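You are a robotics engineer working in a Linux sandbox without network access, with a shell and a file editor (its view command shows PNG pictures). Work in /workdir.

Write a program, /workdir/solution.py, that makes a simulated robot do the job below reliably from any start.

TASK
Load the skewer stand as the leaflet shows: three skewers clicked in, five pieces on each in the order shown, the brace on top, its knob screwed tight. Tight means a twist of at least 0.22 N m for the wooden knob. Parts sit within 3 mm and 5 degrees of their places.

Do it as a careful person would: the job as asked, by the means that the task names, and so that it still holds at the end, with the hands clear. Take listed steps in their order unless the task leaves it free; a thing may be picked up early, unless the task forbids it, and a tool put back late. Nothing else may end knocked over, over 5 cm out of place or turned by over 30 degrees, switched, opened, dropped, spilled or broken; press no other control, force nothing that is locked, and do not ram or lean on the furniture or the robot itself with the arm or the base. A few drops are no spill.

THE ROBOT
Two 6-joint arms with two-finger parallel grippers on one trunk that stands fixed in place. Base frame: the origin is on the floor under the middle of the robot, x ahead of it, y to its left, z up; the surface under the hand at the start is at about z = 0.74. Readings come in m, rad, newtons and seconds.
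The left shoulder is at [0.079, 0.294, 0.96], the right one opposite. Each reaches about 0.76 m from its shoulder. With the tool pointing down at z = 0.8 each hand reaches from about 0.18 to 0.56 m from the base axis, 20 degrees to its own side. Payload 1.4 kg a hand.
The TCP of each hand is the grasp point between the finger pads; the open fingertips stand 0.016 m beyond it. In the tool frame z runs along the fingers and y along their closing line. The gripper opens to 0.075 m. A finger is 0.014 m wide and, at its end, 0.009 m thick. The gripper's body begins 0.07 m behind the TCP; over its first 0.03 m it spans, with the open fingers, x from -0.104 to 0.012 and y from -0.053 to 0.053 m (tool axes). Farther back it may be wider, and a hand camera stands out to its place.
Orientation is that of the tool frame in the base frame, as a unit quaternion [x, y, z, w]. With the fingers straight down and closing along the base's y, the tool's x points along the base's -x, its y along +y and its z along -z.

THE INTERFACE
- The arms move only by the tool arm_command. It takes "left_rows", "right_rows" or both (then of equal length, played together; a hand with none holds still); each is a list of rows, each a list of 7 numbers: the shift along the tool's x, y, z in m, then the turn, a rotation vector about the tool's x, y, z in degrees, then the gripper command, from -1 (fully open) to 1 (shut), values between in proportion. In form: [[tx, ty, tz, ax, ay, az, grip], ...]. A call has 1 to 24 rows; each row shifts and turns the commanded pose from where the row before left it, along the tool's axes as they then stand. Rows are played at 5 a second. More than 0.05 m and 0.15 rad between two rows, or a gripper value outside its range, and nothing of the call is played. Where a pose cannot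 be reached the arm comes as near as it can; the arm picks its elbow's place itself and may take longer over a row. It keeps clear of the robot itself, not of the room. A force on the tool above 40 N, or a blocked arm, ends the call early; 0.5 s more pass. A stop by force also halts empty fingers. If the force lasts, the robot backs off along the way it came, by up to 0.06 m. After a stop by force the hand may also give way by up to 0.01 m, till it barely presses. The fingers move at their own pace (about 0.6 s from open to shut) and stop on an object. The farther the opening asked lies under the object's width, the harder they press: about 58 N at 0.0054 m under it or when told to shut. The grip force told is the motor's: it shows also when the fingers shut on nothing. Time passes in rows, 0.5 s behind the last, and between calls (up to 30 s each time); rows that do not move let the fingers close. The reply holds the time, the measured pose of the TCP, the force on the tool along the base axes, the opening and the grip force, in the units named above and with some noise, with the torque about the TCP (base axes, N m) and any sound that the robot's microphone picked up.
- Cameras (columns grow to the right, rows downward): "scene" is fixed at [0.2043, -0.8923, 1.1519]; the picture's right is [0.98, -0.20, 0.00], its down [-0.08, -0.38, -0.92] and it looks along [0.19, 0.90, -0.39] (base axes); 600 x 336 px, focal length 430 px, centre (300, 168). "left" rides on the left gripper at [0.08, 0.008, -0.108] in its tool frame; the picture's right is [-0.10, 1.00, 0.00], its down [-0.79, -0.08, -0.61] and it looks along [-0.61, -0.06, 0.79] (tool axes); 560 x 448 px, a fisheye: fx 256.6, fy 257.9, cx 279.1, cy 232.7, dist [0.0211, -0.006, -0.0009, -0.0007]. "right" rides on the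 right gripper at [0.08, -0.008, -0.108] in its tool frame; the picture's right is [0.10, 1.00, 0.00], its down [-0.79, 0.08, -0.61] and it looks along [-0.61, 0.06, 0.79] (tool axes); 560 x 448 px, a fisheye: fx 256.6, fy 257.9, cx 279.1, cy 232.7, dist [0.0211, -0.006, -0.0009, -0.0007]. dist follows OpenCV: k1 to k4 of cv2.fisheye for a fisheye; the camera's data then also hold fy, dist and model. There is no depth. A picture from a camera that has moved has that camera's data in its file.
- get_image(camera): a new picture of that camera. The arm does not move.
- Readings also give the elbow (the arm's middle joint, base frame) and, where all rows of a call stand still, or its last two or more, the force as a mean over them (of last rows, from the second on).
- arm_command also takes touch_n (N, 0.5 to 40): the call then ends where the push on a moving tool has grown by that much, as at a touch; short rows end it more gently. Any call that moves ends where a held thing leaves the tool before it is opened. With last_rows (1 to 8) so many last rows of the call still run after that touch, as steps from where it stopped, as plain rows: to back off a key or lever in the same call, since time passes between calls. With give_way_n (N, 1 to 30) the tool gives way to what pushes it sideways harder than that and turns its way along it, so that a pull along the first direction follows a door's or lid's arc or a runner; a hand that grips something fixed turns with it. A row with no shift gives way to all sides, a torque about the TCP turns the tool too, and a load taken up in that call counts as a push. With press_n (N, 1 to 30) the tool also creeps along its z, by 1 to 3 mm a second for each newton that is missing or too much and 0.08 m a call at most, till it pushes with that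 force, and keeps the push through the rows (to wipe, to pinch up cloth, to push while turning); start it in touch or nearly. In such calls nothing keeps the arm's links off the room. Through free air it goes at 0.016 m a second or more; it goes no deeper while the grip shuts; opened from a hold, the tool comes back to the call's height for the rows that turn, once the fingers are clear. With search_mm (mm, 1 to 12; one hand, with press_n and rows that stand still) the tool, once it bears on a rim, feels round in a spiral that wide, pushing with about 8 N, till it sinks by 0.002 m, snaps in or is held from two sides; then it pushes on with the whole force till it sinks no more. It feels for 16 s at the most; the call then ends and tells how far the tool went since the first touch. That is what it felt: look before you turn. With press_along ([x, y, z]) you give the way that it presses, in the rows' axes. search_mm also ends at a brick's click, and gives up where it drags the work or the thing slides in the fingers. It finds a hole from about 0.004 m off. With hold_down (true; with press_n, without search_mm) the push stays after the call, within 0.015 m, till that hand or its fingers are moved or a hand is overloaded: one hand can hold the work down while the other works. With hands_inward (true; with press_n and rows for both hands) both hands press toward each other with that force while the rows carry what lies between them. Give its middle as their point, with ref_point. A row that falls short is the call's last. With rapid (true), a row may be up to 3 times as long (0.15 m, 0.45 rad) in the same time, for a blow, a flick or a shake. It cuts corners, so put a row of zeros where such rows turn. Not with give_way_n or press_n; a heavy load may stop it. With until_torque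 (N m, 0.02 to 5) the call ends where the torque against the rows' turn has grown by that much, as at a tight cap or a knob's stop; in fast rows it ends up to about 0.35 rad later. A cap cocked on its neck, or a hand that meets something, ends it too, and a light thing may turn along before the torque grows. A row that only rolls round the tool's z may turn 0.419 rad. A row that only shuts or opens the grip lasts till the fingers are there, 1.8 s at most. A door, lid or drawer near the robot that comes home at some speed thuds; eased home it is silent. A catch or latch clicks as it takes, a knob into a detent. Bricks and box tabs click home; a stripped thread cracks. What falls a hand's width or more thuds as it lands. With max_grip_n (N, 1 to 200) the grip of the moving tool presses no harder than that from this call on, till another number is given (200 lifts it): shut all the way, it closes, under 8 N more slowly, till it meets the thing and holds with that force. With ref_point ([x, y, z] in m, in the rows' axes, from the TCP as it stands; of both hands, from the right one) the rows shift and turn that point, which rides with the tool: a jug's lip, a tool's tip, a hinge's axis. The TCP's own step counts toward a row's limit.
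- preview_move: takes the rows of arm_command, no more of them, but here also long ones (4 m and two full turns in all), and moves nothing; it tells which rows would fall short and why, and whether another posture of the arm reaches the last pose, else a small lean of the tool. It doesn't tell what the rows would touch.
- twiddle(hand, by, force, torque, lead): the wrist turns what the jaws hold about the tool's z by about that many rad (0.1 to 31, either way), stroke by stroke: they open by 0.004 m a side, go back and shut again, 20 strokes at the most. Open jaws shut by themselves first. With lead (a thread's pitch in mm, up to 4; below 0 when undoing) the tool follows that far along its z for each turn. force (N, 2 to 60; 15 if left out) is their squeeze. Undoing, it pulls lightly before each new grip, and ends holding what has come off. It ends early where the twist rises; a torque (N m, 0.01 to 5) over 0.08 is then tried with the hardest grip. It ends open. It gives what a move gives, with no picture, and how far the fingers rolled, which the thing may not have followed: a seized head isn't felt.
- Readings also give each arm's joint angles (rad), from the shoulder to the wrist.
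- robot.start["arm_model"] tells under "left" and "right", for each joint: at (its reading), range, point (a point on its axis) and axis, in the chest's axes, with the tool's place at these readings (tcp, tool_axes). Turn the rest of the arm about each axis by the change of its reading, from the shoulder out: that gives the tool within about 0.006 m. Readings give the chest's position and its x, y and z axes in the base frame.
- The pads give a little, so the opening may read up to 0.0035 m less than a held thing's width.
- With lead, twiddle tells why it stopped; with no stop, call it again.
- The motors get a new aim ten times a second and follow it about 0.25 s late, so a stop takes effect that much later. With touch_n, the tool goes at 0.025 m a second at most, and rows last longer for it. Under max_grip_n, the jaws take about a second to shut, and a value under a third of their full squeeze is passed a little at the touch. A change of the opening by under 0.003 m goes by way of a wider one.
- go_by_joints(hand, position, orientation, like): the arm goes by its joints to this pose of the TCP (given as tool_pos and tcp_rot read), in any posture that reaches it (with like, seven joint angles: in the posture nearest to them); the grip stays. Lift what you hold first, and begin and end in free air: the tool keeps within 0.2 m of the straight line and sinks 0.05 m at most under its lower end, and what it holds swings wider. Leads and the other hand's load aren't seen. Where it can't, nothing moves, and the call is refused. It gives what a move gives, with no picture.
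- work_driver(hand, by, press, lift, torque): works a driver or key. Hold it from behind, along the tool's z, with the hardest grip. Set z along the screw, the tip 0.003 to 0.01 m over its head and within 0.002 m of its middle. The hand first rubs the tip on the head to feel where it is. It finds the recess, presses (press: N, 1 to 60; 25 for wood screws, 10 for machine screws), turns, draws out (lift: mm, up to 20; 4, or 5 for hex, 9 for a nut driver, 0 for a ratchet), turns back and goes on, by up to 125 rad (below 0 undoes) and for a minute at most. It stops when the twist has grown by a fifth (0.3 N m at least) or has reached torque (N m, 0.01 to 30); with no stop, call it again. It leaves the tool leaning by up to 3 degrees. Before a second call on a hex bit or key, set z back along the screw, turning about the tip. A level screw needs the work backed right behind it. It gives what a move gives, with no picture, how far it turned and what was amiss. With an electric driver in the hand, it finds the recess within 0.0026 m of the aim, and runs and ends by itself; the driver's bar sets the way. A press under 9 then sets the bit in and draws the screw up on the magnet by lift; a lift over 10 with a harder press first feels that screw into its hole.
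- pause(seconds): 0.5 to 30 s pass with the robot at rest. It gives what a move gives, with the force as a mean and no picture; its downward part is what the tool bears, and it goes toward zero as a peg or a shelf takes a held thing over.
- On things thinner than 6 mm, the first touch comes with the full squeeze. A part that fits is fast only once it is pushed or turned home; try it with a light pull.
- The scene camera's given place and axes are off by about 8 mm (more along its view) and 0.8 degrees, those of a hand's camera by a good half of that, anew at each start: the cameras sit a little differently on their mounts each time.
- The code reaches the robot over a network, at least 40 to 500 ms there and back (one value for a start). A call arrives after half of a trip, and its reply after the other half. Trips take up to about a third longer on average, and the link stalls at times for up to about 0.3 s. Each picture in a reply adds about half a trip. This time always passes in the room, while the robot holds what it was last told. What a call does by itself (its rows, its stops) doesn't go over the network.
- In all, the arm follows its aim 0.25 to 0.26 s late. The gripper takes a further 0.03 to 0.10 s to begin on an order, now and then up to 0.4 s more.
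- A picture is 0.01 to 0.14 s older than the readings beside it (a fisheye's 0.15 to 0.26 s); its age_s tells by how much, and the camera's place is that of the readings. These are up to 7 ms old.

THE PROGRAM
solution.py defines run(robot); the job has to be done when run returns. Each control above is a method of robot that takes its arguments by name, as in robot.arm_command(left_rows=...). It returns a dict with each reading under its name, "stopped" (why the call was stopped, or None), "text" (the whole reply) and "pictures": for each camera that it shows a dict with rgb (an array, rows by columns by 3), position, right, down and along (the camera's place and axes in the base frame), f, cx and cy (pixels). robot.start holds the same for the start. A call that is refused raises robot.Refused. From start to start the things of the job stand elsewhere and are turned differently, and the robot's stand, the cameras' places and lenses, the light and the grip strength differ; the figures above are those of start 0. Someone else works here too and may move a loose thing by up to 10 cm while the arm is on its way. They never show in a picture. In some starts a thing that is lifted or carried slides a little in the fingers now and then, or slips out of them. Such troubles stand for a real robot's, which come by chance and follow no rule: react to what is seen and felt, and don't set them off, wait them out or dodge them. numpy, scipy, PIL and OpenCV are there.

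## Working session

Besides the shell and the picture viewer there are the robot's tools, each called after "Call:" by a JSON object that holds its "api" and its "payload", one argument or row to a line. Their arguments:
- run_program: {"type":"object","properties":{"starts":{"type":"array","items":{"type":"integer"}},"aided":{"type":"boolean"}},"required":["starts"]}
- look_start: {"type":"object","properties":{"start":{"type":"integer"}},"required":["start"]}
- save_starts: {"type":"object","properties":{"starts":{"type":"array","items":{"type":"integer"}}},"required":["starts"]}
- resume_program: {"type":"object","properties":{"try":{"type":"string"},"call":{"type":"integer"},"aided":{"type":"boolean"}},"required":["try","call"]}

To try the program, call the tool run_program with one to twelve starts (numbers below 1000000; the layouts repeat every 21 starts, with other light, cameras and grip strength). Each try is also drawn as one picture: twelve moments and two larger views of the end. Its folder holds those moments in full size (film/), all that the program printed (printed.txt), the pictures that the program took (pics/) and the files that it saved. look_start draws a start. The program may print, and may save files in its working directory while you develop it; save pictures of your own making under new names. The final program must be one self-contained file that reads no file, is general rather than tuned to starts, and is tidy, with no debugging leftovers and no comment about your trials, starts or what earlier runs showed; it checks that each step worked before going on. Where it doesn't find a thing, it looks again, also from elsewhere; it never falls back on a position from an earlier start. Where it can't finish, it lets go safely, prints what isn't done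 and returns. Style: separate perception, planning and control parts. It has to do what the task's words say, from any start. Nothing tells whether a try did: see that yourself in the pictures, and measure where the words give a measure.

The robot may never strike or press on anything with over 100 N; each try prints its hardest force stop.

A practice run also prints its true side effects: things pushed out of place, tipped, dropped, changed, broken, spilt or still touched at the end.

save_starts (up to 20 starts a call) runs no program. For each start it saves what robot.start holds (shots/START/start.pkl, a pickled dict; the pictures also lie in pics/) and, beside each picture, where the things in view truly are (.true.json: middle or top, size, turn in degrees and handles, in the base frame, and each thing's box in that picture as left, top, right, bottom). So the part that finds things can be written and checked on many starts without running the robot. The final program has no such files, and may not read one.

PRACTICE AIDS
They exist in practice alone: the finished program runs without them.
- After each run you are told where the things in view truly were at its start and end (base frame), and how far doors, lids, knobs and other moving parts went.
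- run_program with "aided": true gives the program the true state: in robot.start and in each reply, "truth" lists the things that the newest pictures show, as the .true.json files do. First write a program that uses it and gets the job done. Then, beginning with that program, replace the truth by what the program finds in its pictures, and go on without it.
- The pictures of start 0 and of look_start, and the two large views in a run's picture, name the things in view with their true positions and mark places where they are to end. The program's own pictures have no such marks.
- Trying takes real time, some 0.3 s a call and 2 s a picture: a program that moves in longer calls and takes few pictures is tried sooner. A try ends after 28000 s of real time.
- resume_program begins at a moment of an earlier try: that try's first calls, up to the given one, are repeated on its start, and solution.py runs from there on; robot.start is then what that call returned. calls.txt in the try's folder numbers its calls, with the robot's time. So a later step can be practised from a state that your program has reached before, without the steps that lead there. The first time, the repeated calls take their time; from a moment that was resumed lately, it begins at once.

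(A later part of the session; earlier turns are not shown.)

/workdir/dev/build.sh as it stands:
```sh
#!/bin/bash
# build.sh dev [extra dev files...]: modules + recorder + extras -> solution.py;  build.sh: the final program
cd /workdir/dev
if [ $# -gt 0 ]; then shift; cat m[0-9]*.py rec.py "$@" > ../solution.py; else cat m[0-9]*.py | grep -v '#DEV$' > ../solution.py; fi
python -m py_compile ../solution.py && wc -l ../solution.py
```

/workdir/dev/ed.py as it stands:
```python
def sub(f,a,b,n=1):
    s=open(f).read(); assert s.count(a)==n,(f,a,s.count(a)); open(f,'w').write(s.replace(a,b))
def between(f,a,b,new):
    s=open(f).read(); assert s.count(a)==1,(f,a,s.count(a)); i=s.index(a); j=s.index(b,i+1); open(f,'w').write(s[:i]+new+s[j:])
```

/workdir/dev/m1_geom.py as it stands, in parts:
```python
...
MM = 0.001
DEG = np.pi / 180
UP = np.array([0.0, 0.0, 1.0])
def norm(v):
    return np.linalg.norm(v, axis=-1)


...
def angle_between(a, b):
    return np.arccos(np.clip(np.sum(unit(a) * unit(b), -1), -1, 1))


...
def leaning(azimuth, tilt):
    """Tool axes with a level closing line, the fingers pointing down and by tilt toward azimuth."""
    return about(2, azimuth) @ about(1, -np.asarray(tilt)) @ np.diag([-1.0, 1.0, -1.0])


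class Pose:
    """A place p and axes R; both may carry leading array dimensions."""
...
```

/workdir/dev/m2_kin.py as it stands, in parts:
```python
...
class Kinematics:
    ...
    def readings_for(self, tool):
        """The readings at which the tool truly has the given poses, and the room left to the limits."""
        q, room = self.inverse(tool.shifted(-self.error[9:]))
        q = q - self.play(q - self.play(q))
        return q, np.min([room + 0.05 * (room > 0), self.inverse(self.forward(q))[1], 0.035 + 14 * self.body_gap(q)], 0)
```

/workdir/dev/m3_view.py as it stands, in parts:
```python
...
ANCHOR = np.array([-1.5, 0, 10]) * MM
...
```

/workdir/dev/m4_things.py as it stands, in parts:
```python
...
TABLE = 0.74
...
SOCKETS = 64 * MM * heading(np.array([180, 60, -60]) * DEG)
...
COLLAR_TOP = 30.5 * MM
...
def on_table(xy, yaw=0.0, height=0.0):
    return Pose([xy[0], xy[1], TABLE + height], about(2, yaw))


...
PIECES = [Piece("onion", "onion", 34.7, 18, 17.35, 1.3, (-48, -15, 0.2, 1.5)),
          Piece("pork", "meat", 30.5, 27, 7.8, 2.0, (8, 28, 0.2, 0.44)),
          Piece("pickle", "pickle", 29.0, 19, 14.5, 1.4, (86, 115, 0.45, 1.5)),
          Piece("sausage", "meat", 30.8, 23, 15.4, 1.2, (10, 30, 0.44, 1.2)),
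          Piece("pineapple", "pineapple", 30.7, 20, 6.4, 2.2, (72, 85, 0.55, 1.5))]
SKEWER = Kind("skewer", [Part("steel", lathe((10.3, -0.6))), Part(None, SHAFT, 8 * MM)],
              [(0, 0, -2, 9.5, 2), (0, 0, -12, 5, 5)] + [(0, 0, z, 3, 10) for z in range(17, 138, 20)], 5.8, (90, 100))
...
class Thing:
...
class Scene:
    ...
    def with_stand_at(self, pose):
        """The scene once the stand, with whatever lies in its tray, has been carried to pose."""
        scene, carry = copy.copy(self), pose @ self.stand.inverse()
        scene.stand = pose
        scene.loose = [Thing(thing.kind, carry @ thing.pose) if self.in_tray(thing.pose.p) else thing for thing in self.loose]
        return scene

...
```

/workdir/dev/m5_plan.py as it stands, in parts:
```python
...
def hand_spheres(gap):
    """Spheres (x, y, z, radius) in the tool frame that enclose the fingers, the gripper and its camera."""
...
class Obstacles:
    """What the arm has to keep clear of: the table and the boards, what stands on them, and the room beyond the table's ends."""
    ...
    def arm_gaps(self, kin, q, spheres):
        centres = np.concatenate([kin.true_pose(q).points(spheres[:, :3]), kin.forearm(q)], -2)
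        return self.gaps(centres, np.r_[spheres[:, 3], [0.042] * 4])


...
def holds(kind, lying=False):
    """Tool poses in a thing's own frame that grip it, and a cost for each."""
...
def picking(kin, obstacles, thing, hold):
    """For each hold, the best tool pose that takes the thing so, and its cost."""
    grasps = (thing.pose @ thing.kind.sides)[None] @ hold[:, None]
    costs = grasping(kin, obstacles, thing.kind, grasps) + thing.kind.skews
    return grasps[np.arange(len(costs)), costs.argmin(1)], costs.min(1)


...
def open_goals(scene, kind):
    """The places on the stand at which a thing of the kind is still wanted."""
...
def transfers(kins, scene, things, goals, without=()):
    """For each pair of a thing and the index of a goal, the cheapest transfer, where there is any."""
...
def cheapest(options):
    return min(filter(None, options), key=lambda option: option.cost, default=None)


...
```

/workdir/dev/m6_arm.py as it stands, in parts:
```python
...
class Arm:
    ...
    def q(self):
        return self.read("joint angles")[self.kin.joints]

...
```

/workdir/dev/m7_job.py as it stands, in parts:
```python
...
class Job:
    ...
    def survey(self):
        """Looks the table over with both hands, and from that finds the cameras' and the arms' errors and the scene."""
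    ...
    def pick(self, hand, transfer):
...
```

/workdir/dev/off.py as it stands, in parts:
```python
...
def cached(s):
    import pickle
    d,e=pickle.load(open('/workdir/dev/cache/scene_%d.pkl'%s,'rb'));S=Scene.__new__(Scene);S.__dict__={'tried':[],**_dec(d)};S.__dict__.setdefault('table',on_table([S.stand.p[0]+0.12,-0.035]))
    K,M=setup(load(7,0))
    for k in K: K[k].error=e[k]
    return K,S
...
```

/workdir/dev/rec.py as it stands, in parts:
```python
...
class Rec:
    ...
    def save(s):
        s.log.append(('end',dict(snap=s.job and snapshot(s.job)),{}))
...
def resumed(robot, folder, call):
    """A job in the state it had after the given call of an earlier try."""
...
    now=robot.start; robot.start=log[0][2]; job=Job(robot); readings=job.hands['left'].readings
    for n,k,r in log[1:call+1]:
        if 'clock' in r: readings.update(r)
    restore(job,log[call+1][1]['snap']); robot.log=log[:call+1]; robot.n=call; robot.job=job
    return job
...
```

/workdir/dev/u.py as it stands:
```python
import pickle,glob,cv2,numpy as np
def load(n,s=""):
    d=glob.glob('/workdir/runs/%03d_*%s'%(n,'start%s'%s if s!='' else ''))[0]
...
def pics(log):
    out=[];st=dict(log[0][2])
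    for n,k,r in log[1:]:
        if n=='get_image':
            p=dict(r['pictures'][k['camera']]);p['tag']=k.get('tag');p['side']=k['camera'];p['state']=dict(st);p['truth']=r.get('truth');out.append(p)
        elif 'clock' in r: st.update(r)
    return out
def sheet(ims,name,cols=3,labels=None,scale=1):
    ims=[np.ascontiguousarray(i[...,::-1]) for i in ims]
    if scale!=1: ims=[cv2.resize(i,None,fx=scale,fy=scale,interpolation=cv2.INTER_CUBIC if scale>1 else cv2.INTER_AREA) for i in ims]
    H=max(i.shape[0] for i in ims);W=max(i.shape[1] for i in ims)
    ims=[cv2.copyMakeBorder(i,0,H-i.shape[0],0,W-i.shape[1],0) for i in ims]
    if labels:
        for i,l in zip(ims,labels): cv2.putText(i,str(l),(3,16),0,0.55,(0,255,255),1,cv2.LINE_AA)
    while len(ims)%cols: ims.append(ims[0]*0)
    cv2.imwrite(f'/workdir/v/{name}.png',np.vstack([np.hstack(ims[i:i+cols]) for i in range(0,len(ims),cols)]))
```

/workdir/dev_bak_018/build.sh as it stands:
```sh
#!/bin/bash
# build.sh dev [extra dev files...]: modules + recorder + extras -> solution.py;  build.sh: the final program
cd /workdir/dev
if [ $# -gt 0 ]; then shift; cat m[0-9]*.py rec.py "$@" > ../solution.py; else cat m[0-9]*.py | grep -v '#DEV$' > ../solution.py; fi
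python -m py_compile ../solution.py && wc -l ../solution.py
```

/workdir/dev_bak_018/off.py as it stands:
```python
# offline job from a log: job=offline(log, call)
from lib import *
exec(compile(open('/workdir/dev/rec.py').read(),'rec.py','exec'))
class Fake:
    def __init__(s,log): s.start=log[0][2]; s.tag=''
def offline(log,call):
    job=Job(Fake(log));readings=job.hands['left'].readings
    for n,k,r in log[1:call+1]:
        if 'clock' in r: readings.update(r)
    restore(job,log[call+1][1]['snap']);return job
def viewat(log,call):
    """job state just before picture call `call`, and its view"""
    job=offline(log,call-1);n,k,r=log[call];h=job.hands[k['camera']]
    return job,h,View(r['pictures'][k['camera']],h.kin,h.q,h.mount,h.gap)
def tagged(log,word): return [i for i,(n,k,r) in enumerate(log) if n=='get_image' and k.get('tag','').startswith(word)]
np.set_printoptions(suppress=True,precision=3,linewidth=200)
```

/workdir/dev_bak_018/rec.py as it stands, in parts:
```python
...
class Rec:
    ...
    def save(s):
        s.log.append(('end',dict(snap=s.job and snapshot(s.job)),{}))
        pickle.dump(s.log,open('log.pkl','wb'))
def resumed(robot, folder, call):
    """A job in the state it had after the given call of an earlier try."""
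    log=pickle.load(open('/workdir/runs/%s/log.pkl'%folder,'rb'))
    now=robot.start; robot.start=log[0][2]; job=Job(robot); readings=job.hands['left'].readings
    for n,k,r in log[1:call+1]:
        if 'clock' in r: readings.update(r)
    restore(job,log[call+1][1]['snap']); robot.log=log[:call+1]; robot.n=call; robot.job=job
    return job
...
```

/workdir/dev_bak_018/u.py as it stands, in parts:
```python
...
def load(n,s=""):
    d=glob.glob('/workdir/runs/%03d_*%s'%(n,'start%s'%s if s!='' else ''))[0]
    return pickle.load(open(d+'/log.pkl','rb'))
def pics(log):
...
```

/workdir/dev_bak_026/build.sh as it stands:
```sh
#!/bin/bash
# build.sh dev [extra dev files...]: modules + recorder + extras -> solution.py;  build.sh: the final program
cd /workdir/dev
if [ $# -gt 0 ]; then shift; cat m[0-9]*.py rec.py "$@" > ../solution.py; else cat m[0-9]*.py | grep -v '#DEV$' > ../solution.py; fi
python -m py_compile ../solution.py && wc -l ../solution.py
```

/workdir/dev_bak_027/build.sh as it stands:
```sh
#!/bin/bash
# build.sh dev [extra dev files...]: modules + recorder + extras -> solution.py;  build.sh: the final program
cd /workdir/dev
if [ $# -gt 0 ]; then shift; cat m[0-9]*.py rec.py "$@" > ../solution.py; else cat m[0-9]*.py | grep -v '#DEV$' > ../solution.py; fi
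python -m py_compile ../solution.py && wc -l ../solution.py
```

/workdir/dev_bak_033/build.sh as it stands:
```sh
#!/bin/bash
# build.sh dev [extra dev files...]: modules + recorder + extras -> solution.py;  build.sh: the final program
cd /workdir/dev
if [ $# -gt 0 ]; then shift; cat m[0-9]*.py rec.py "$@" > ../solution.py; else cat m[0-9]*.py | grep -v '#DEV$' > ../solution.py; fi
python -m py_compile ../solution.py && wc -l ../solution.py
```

```bash
cd /workdir/dev; python - <<'E'
from ed import *
sub('rec.py',"        pickle.dump(s.log,open('log.pkl','wb'))","        for i in range(0,len(s.log),70): pickle.dump(s.log[i:i+70],open('log_%02d.pkl'%(i//70),'wb'))")
sub('rec.py',"    log=pickle.load(open('/workdir/runs/%s/log.pkl'%folder,'rb'))","    log=[e for f in sorted(_glob.glob('/workdir/runs/%s/log*.pkl'%folder)) for e in pickle.load(open(f,'rb'))]")
sub('u.py',"    return pickle.load(open(d+'/log.pkl','rb'))","    return [e for f in sorted(glob.glob(d+'/log*.pkl')) for e in pickle.load(open(f,'rb'))]")
E
cat > t78.py <<'E'
from off import *
K,S=cached(2);k=K['left'];print(k.low,k.high,k.base,k.links,k.flange.p)
S.loose=[]
for x in (0.69,0.71,0.73,0.75,0.77):
    t=Thing(PIECES[1],on_table([x,0.235],148*DEG,0.0135));hold,awk=holds(t.kind)
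    g,c=picking(k,Obstacles(S),t,hold);ok=np.isfinite(c)
    print(x,[(round(np.arcsin(-h.R[2,0])/DEG),round(float(cc),1)) for h,cc in zip([hold[i] for i in np.flatnonzero(ok)],c[ok])])
for tilt in (38,44,50,57,64,70):
  print(tilt,end=' ')
  for x in (0.71,0.73,0.75,0.77,0.79):
    R=leaning(-5*DEG,tilt*DEG);T=Pose([x,0.235,TABLE+0.018]-R@ANCHOR,R);q,room=k.readings_for(T)
    print('| room %.2f elbow %.2f floor %.0f'%(room,q[2],Obstacles(S).arm_gaps(k,q,hand_spheres(.045))[0]/MM),end='')
  print()
E
python t78.py
```

```text
[-2.583 -1.536  0.035 -1.536  0.035 -2.059] [3.019 2.059 3.054 1.536 3.107 2.059] [0.06  0.3   0.919] [[ 0.02  -0.     0.041]
 [ 0.     0.     0.264]
 [ 0.245 -0.     0.06 ]
 [ 0.     0.    -0.074]] [-0.044 -0.    -0.166]
0.69 [(38, 4.4), (44, 0.9), (50, 0.2), (38, 3.7), (44, 0.9), (50, 0.3), (38, 3.8), (44, 1.0)]
0.71 [(44, 3.2), (50, 0.9), (44, 3.1), (50, 1.0), (44, 3.2)]
0.73 []
0.75 []
0.77 []
38 | room -0.07 elbow 0.24 floor 10| room -0.23 elbow 0.24 floor 9| room -0.39 elbow 0.24 floor 8| room -0.55 elbow 0.24 floor 8| room -0.70 elbow 0.24 floor 7
44 | room 0.12 elbow 0.72 floor 10| room -0.04 elbow 0.24 floor 10| room -0.20 elbow 0.24 floor 9| room -0.36 elbow 0.24 floor 9| room -0.52 elbow 0.24 floor 9
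50 | room 0.28 elbow 0.99 floor -4| room 0.13 elbow 0.73 floor -4| room -0.03 elbow 0.24 floor -4| room -0.19 elbow 0.24 floor -4| room -0.35 elbow 0.24 floor -3
57 | room 0.46 elbow 1.19 floor -23| room 0.30 elbow 1.00 floor -23| room 0.14 elbow 0.76 floor -23| room -0.02 elbow 0.24 floor -23| room -0.18 elbow 0.24 floor -22
64 | room 0.59 elbow 1.33 floor -32| room 0.43 elbow 1.17 floor -32| room 0.28 elbow 0.98 floor -32| room 0.12 elbow 0.72 floor -32| room -0.04 elbow 0.24 floor -31
70 | room 0.68 elbow 1.40 floor -48| room 0.52 elbow 1.26 floor -48| room 0.36 elbow 1.09 floor -48| room 0.21 elbow 0.88 floor -48| room 0.05 elbow 0.55 floor -48
```

```bash
cd /workdir/dev; cat > x_pick.py <<'E'
def main(robot):
    job = Job(robot); job.survey(); scene = job.scene
    thing = min((t for t in scene.loose if t.kind in PIECES), key=lambda t: norm(t.pose.p[:2] - [0.231, 0.273]))
    fake = scene.with_stand_at(scene.stand)
    fake.fitted = [Thing(SKEWER, Pose(a + COLLAR_TOP * UP)) for a in SOCKETS]
    for i in range(2):
        transfer = cheapest(transfers({'left': job.kins['left']}, fake, [thing], open_goals(fake, thing.kind)).values())
        if not transfer: print('none'); break
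        print('[%d]' % robot.n, thing.kind.name, thing.pose.p / MM, 'cost %.2f' % transfer.cost, 'tilt %.0f' % (angle_between(transfer.grasp.axis, -UP) / DEG), transfer.grasp.axis)
        try:
            job.pick(job.hands['left'], transfer); break
        except Setback as e: print('Setback', e)
E
./build.sh dev x_pick.py
```

```text
2399 ../solution.py
```

Call:
{"api": "run_program", "payload": {
  "starts": [221,211],
  "aided": true
}}

```text
start 221: the program ran to its end; ended at 96 s after 50 calls; force stops 0; side effects: pickle chunk is still touched; picture: runs/035_start221/film.png
truly, at the start (base frame, m): skewer stand middle [0.415, -0.12, 0.831], turned -90.0 degrees; three-armed brace middle [0.355, -0.412, 0.773], turned -86.0 degrees; red onion piece middle [0.327, 0.206, 0.759], turned -94.0 degrees; red onion piece middle [0.34, 0.297, 0.749], turned 28.0 degrees; red onion piece middle [0.487, 0.071, 0.759], turned -157.0 degrees; pork cube middle [0.555, 0.311, 0.753], turned -125.0 degrees; pork cube middle [0.51, 0.215, 0.763], turned -104.0 degrees; pork cube middle [0.557, -0.106, 0.753], turned 75.0 degrees; pickle chunk middle [0.243, 0.277, 0.749], turned -87.0 degrees; pickle chunk middle [0.426, 0.294, 0.749], turned -68.0 degrees; pickle chunk middle [0.558, 0.023, 0.755], turned 1.0 degrees; smoked sausage chunk middle [0.569, 0.155, 0.761], turned -128.0 degrees; smoked sausage chunk middle [0.435, 0.155, 0.761], turned -111.0 degrees; smoked sausage chunk middle [0.642, 0.197, 0.751], turned -21.0 degrees; pineapple chunk middle [0.245, 0.115, 0.75], turned 74.0 degrees; pineapple chunk middle [0.304, 0.085, 0.76], turned -101.0 degrees
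truly, at the end (base frame, m): skewer stand middle [0.415, -0.12, 0.831], turned -90.0 degrees; three-armed brace middle [0.355, -0.412, 0.773], turned -86.0 degrees; red onion piece middle [0.329, 0.203, 0.759], turned -94.0 degrees; red onion piece middle [0.34, 0.297, 0.749], turned 28.0 degrees; red onion piece middle [0.491, 0.07, 0.759], turned -157.0 degrees; pork cube middle [0.555, 0.311, 0.753], turned -125.0 degrees; pork cube middle [0.512, 0.214, 0.763], turned -103.0 degrees; pork cube middle [0.557, -0.106, 0.753], turned 75.0 degrees; pickle chunk middle [0.245, 0.277, 0.781], turned -86.0 degrees; pickle chunk middle [0.426, 0.294, 0.749], turned -68.0 degrees; pickle chunk middle [0.558, 0.023, 0.755], turned 1.0 degrees; smoked sausage chunk middle [0.572, 0.155, 0.761], turned -128.0 degrees; smoked sausage chunk middle [0.438, 0.153, 0.761], turned -111.0 degrees; smoked sausage chunk middle [0.642, 0.197, 0.751], turned -21.0 degrees; pineapple chunk middle [0.245, 0.115, 0.75], turned 74.0 degrees; pineapple chunk middle [0.308, 0.081, 0.76], turned -100.0 degrees
    steady [0.88, 0.84, 0.9, 0.9, 0.93, 0.91, 0.86, 0.88, 0.84, 0.87]
    new pineapple [292.59  79.42 760.63] tilt 0 score 1.14 4
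    new sausage [556.96 149.23 761.94] tilt 0 score 1.14 4
    new pork [498.37 209.68 764.23] tilt 0 score 1.13 4
    new pineapple [645.08 126.52 750.21] tilt 0 score 1.11 4
    new onion [475.76  65.37 758.81] tilt 0 score 1.08 4
    new onion [328.75 292.47 747.66] tilt 0 score 1.05 4
    new sausage [424.05 149.15 761.88] tilt 0 score 1.05 4
    new pork [ 544.13 -113.13  752.78] tilt 0 score 1.04 4
    new pickle [415.19 288.81 748.15] tilt 0 score 1.04 4
    new pork [545.68 306.   752.88] tilt 0 score 1.03 4
    new onion [316.3  200.74 759.91] tilt 0 score 1.00 4
    new pickle [231.9  272.73 749.3 ] tilt 0 score 0.99 4
    new pineapple [233.2  110.22 750.65] tilt 0 score 0.99 4
    new pickle [545.83  16.2  754.1 ] tilt 93 score 0.91 4
    new sausage [632.57 191.49 751.91] tilt 0 score 0.73 4
    new knob [ 599.57 -393.56  766.66] tilt 0 score 0.80 4
survey 24 stand [ 402.69 -125.47  740.  ] {'skewer': 3, 'onion': 3, 'pork': 3, 'pickle': 3, 'sausage': 3, 'pineapple': 3, 'brace': 1, 'knob': 1}
[24] pickle [231.9  272.73 749.3 ] cost 2.41 tilt 30 [-0.08  0.49 -0.87]
    ways ['1: 0.69', '5: 0.19', '9: 0.21', '88: 0.42']
    examine [ 0.51 -3.94 -0.88] tilt 1 agree 0.69
    > 29 stopped in row 4 (left hand): the force on the tool changed by as much as was asked; the commanded pose now li
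    at [-1.01 -1.18 -4.19] [ 0.09 -0.1  -1.58] agree 0.67 short [-3.53 -0.88 10.48]
    at [ 0.06  0.09 -7.25] [ 0.42 -0.2  -1.58] agree 0.69 short [-7.32  0.86  6.14]
Setback the jaws don't get round it
[42] pickle [231.93 268.21 747.95] cost 2.57 tilt 25 [ 0.01 -0.41 -0.91]
    ways ['4: 0.72', '3: 0.70', '5: 0.72', '82: 0.53']
    examine [1.07 3.41 0.84] tilt 4 agree 0.72
    at [-0.67 -0.4   2.1 ] [-1.88  1.    0.87] agree 0.79 short [-2.77  0.06 -0.97]
    gap 28.3 held [ 0.87 -0.18 -1.61]

start 211: the program ran to its end; ended at 49 s after 35 calls; force stops 0; side effects: onion chunk is still touched; picture: runs/035_start211/film.png
truly, at the start (base frame, m): skewer stand middle [0.365, -0.12, 0.831], turned -90.0 degrees; three-armed brace middle [0.299, -0.398, 0.773], turned -84.0 degrees; red onion piece middle [0.234, 0.275, 0.749], turned 62.0 degrees; red onion piece middle [0.512, 0.293, 0.749], turned -119.0 degrees; red onion piece middle [0.389, 0.206, 0.759], turned -107.0 degrees; pork cube middle [0.369, 0.309, 0.753], turned -2.0 degrees; pork cube middle [0.51, -0.207, 0.753], turned -30.0 degrees; pork cube middle [0.456, 0.091, 0.763], turned 1.0 degrees; pickle chunk middle [0.316, 0.23, 0.759], turned -60.0 degrees; pickle chunk middle [0.399, 0.059, 0.759], turned -120.0 degrees; pickle chunk middle [0.319, 0.298, 0.749], turned 90.0 degrees; smoked sausage chunk middle [0.525, 0.083, 0.761], turned -82.0 degrees; smoked sausage chunk middle [0.509, 0.019, 0.751], turned -68.0 degrees; smoked sausage chunk middle [0.507, 0.211, 0.761], turned -64.0 degrees; pineapple chunk middle [0.418, 0.15, 0.76], turned -2.0 degrees; pineapple chunk middle [0.197, -0.065, 0.75], turned -64.0 degrees
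truly, at the end (base frame, m): skewer stand middle [0.365, -0.12, 0.831], turned -90.0 degrees; three-armed brace middle [0.299, -0.398, 0.773], turned -84.0 degrees; red onion piece middle [0.24, 0.274, 0.779], turned 63.0 degrees; red onion piece middle [0.512, 0.293, 0.749], turned -119.0 degrees; red onion piece middle [0.389, 0.206, 0.759], turned -107.0 degrees; pork cube middle [0.369, 0.309, 0.753], turned -2.0 degrees; pork cube middle [0.51, -0.207, 0.753], turned -30.0 degrees; pork cube middle [0.456, 0.091, 0.763], turned 1.0 degrees; pickle chunk middle [0.316, 0.23, 0.759], turned -60.0 degrees; pickle chunk middle [0.399, 0.059, 0.759], turned -120.0 degrees; pickle chunk middle [0.319, 0.298, 0.749], turned 90.0 degrees; smoked sausage chunk middle [0.525, 0.083, 0.761], turned -82.0 degrees; smoked sausage chunk middle [0.509, 0.019, 0.751], turned -68.0 degrees; smoked sausage chunk middle [0.507, 0.211, 0.761], turned -64.0 degrees; pineapple chunk middle [0.418, 0.15, 0.76], turned -2.0 degrees; pineapple chunk middle [0.197, -0.065, 0.75], turned -64.0 degrees
    steady [0.87, 0.85, 0.86, 0.91, 0.94, 0.88, 0.88, 0.89, 0.8, 0.85, 0.79]
    new sausage [521.27  82.19 761.67] tilt 0 score 1.12 4
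    new sausage [503.2  210.16 761.4 ] tilt 0 score 1.10 4
    new onion [507.64 292.51 748.18] tilt 0 score 1.09 4
    new pineapple [440.18 271.47 755.73] tilt 18 score 1.09 4
    new pineapple [414.81 148.71 759.68] tilt 0 score 1.05 4
    new onion [229.56 273.77 750.05] tilt 0 score 1.04 4
    new pickle [395.89  58.54 759.3 ] tilt 0 score 1.04 4
    new pork [452.53  89.76 763.25] tilt 0 score 1.03 4
    new pork [ 506.82 -207.88  753.86] tilt 0 score 1.02 4
    new pork [364.89 308.82 753.02] tilt 0 score 0.98 4
    new onion [384.8  204.68 760.1 ] tilt 0 score 0.98 4
    new pineapple [193.78 -65.39 750.45] tilt 0 score 0.86 4
    new pickle [314.11 296.73 748.48] tilt 0 score 1.05 2
    new pickle [312.36 228.87 760.28] tilt 0 score 0.95 3
    new sausage [505.32  18.52 751.65] tilt 0 score 0.83 4
    new knob [ 556.91 -426.84  766.8 ] tilt 0 score 0.96 4
survey 24 stand [ 362.36 -120.83  740.  ] {'skewer': 3, 'onion': 3, 'pork': 3, 'pickle': 3, 'sausage': 3, 'pineapple': 3, 'brace': 1, 'knob': 1}
[24] onion [229.56 273.77 750.05] cost 2.43 tilt 10 [-0.06  0.16 -0.98]
    ways ['16: 0.64', '9: 0.60', '18: 0.67', '89: 0.64']
    examine [-1.23 -3.81  1.41] tilt 16 agree 0.64
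Setback it lies otherwise than it seemed
[26] onion [228.33 269.95 751.45] cost 2.10 tilt 10 [-0.16  0.07 -0.98]
    ways ['21: 0.66', '12: 0.54', '20: 0.61', '83: 0.56']
    examine [-0.74  1.07  0.83] tilt 21 agree 0.66
    at [0.94 3.77 0.61] [ 2.78 -1.85  3.1 ] agree 0.57 short [ 2.8   5.35 -1.79]
    gap 35.8 held [-0.13  1.08 -1.09]
```

```bash
cd /workdir/dev; ./build.sh dev; wc -l m*.py ../solution.py; cat build.sh; ls /workdir/runs | tail -20; df -h /workdir | tail -1
```

```text
2387 ../solution.py
   141 m1_geom.py
   104 m2_kin.py
   311 m3_view.py
   676 m4_things.py
   409 m5_plan.py
   216 m6_arm.py
   465 m7_job.py
  2387 ../solution.py
  4709 total
#!/bin/bash
# build.sh dev [extra dev files...]: modules + recorder + extras -> solution.py;  build.sh: the final program
cd /workdir/dev
if [ $# -gt 0 ]; then shift; cat m[0-9]*.py rec.py "$@" > ../solution.py; else cat m[0-9]*.py | grep -v '#DEV$' > ../solution.py; fi
python -m py_compile ../solution.py && wc -l ../solution.py
027_start46
027_start57
027_start60
027_start62
031_start46
031_start57
031_start62
032_start0
033_start211
033_start213
033_start218
033_start46
034_start215
034_start216
034_start219
034_start220
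034_start221
034_start46
035_start211
035_start221
/dev/vda        252G  2.4G   79G   3% /
```

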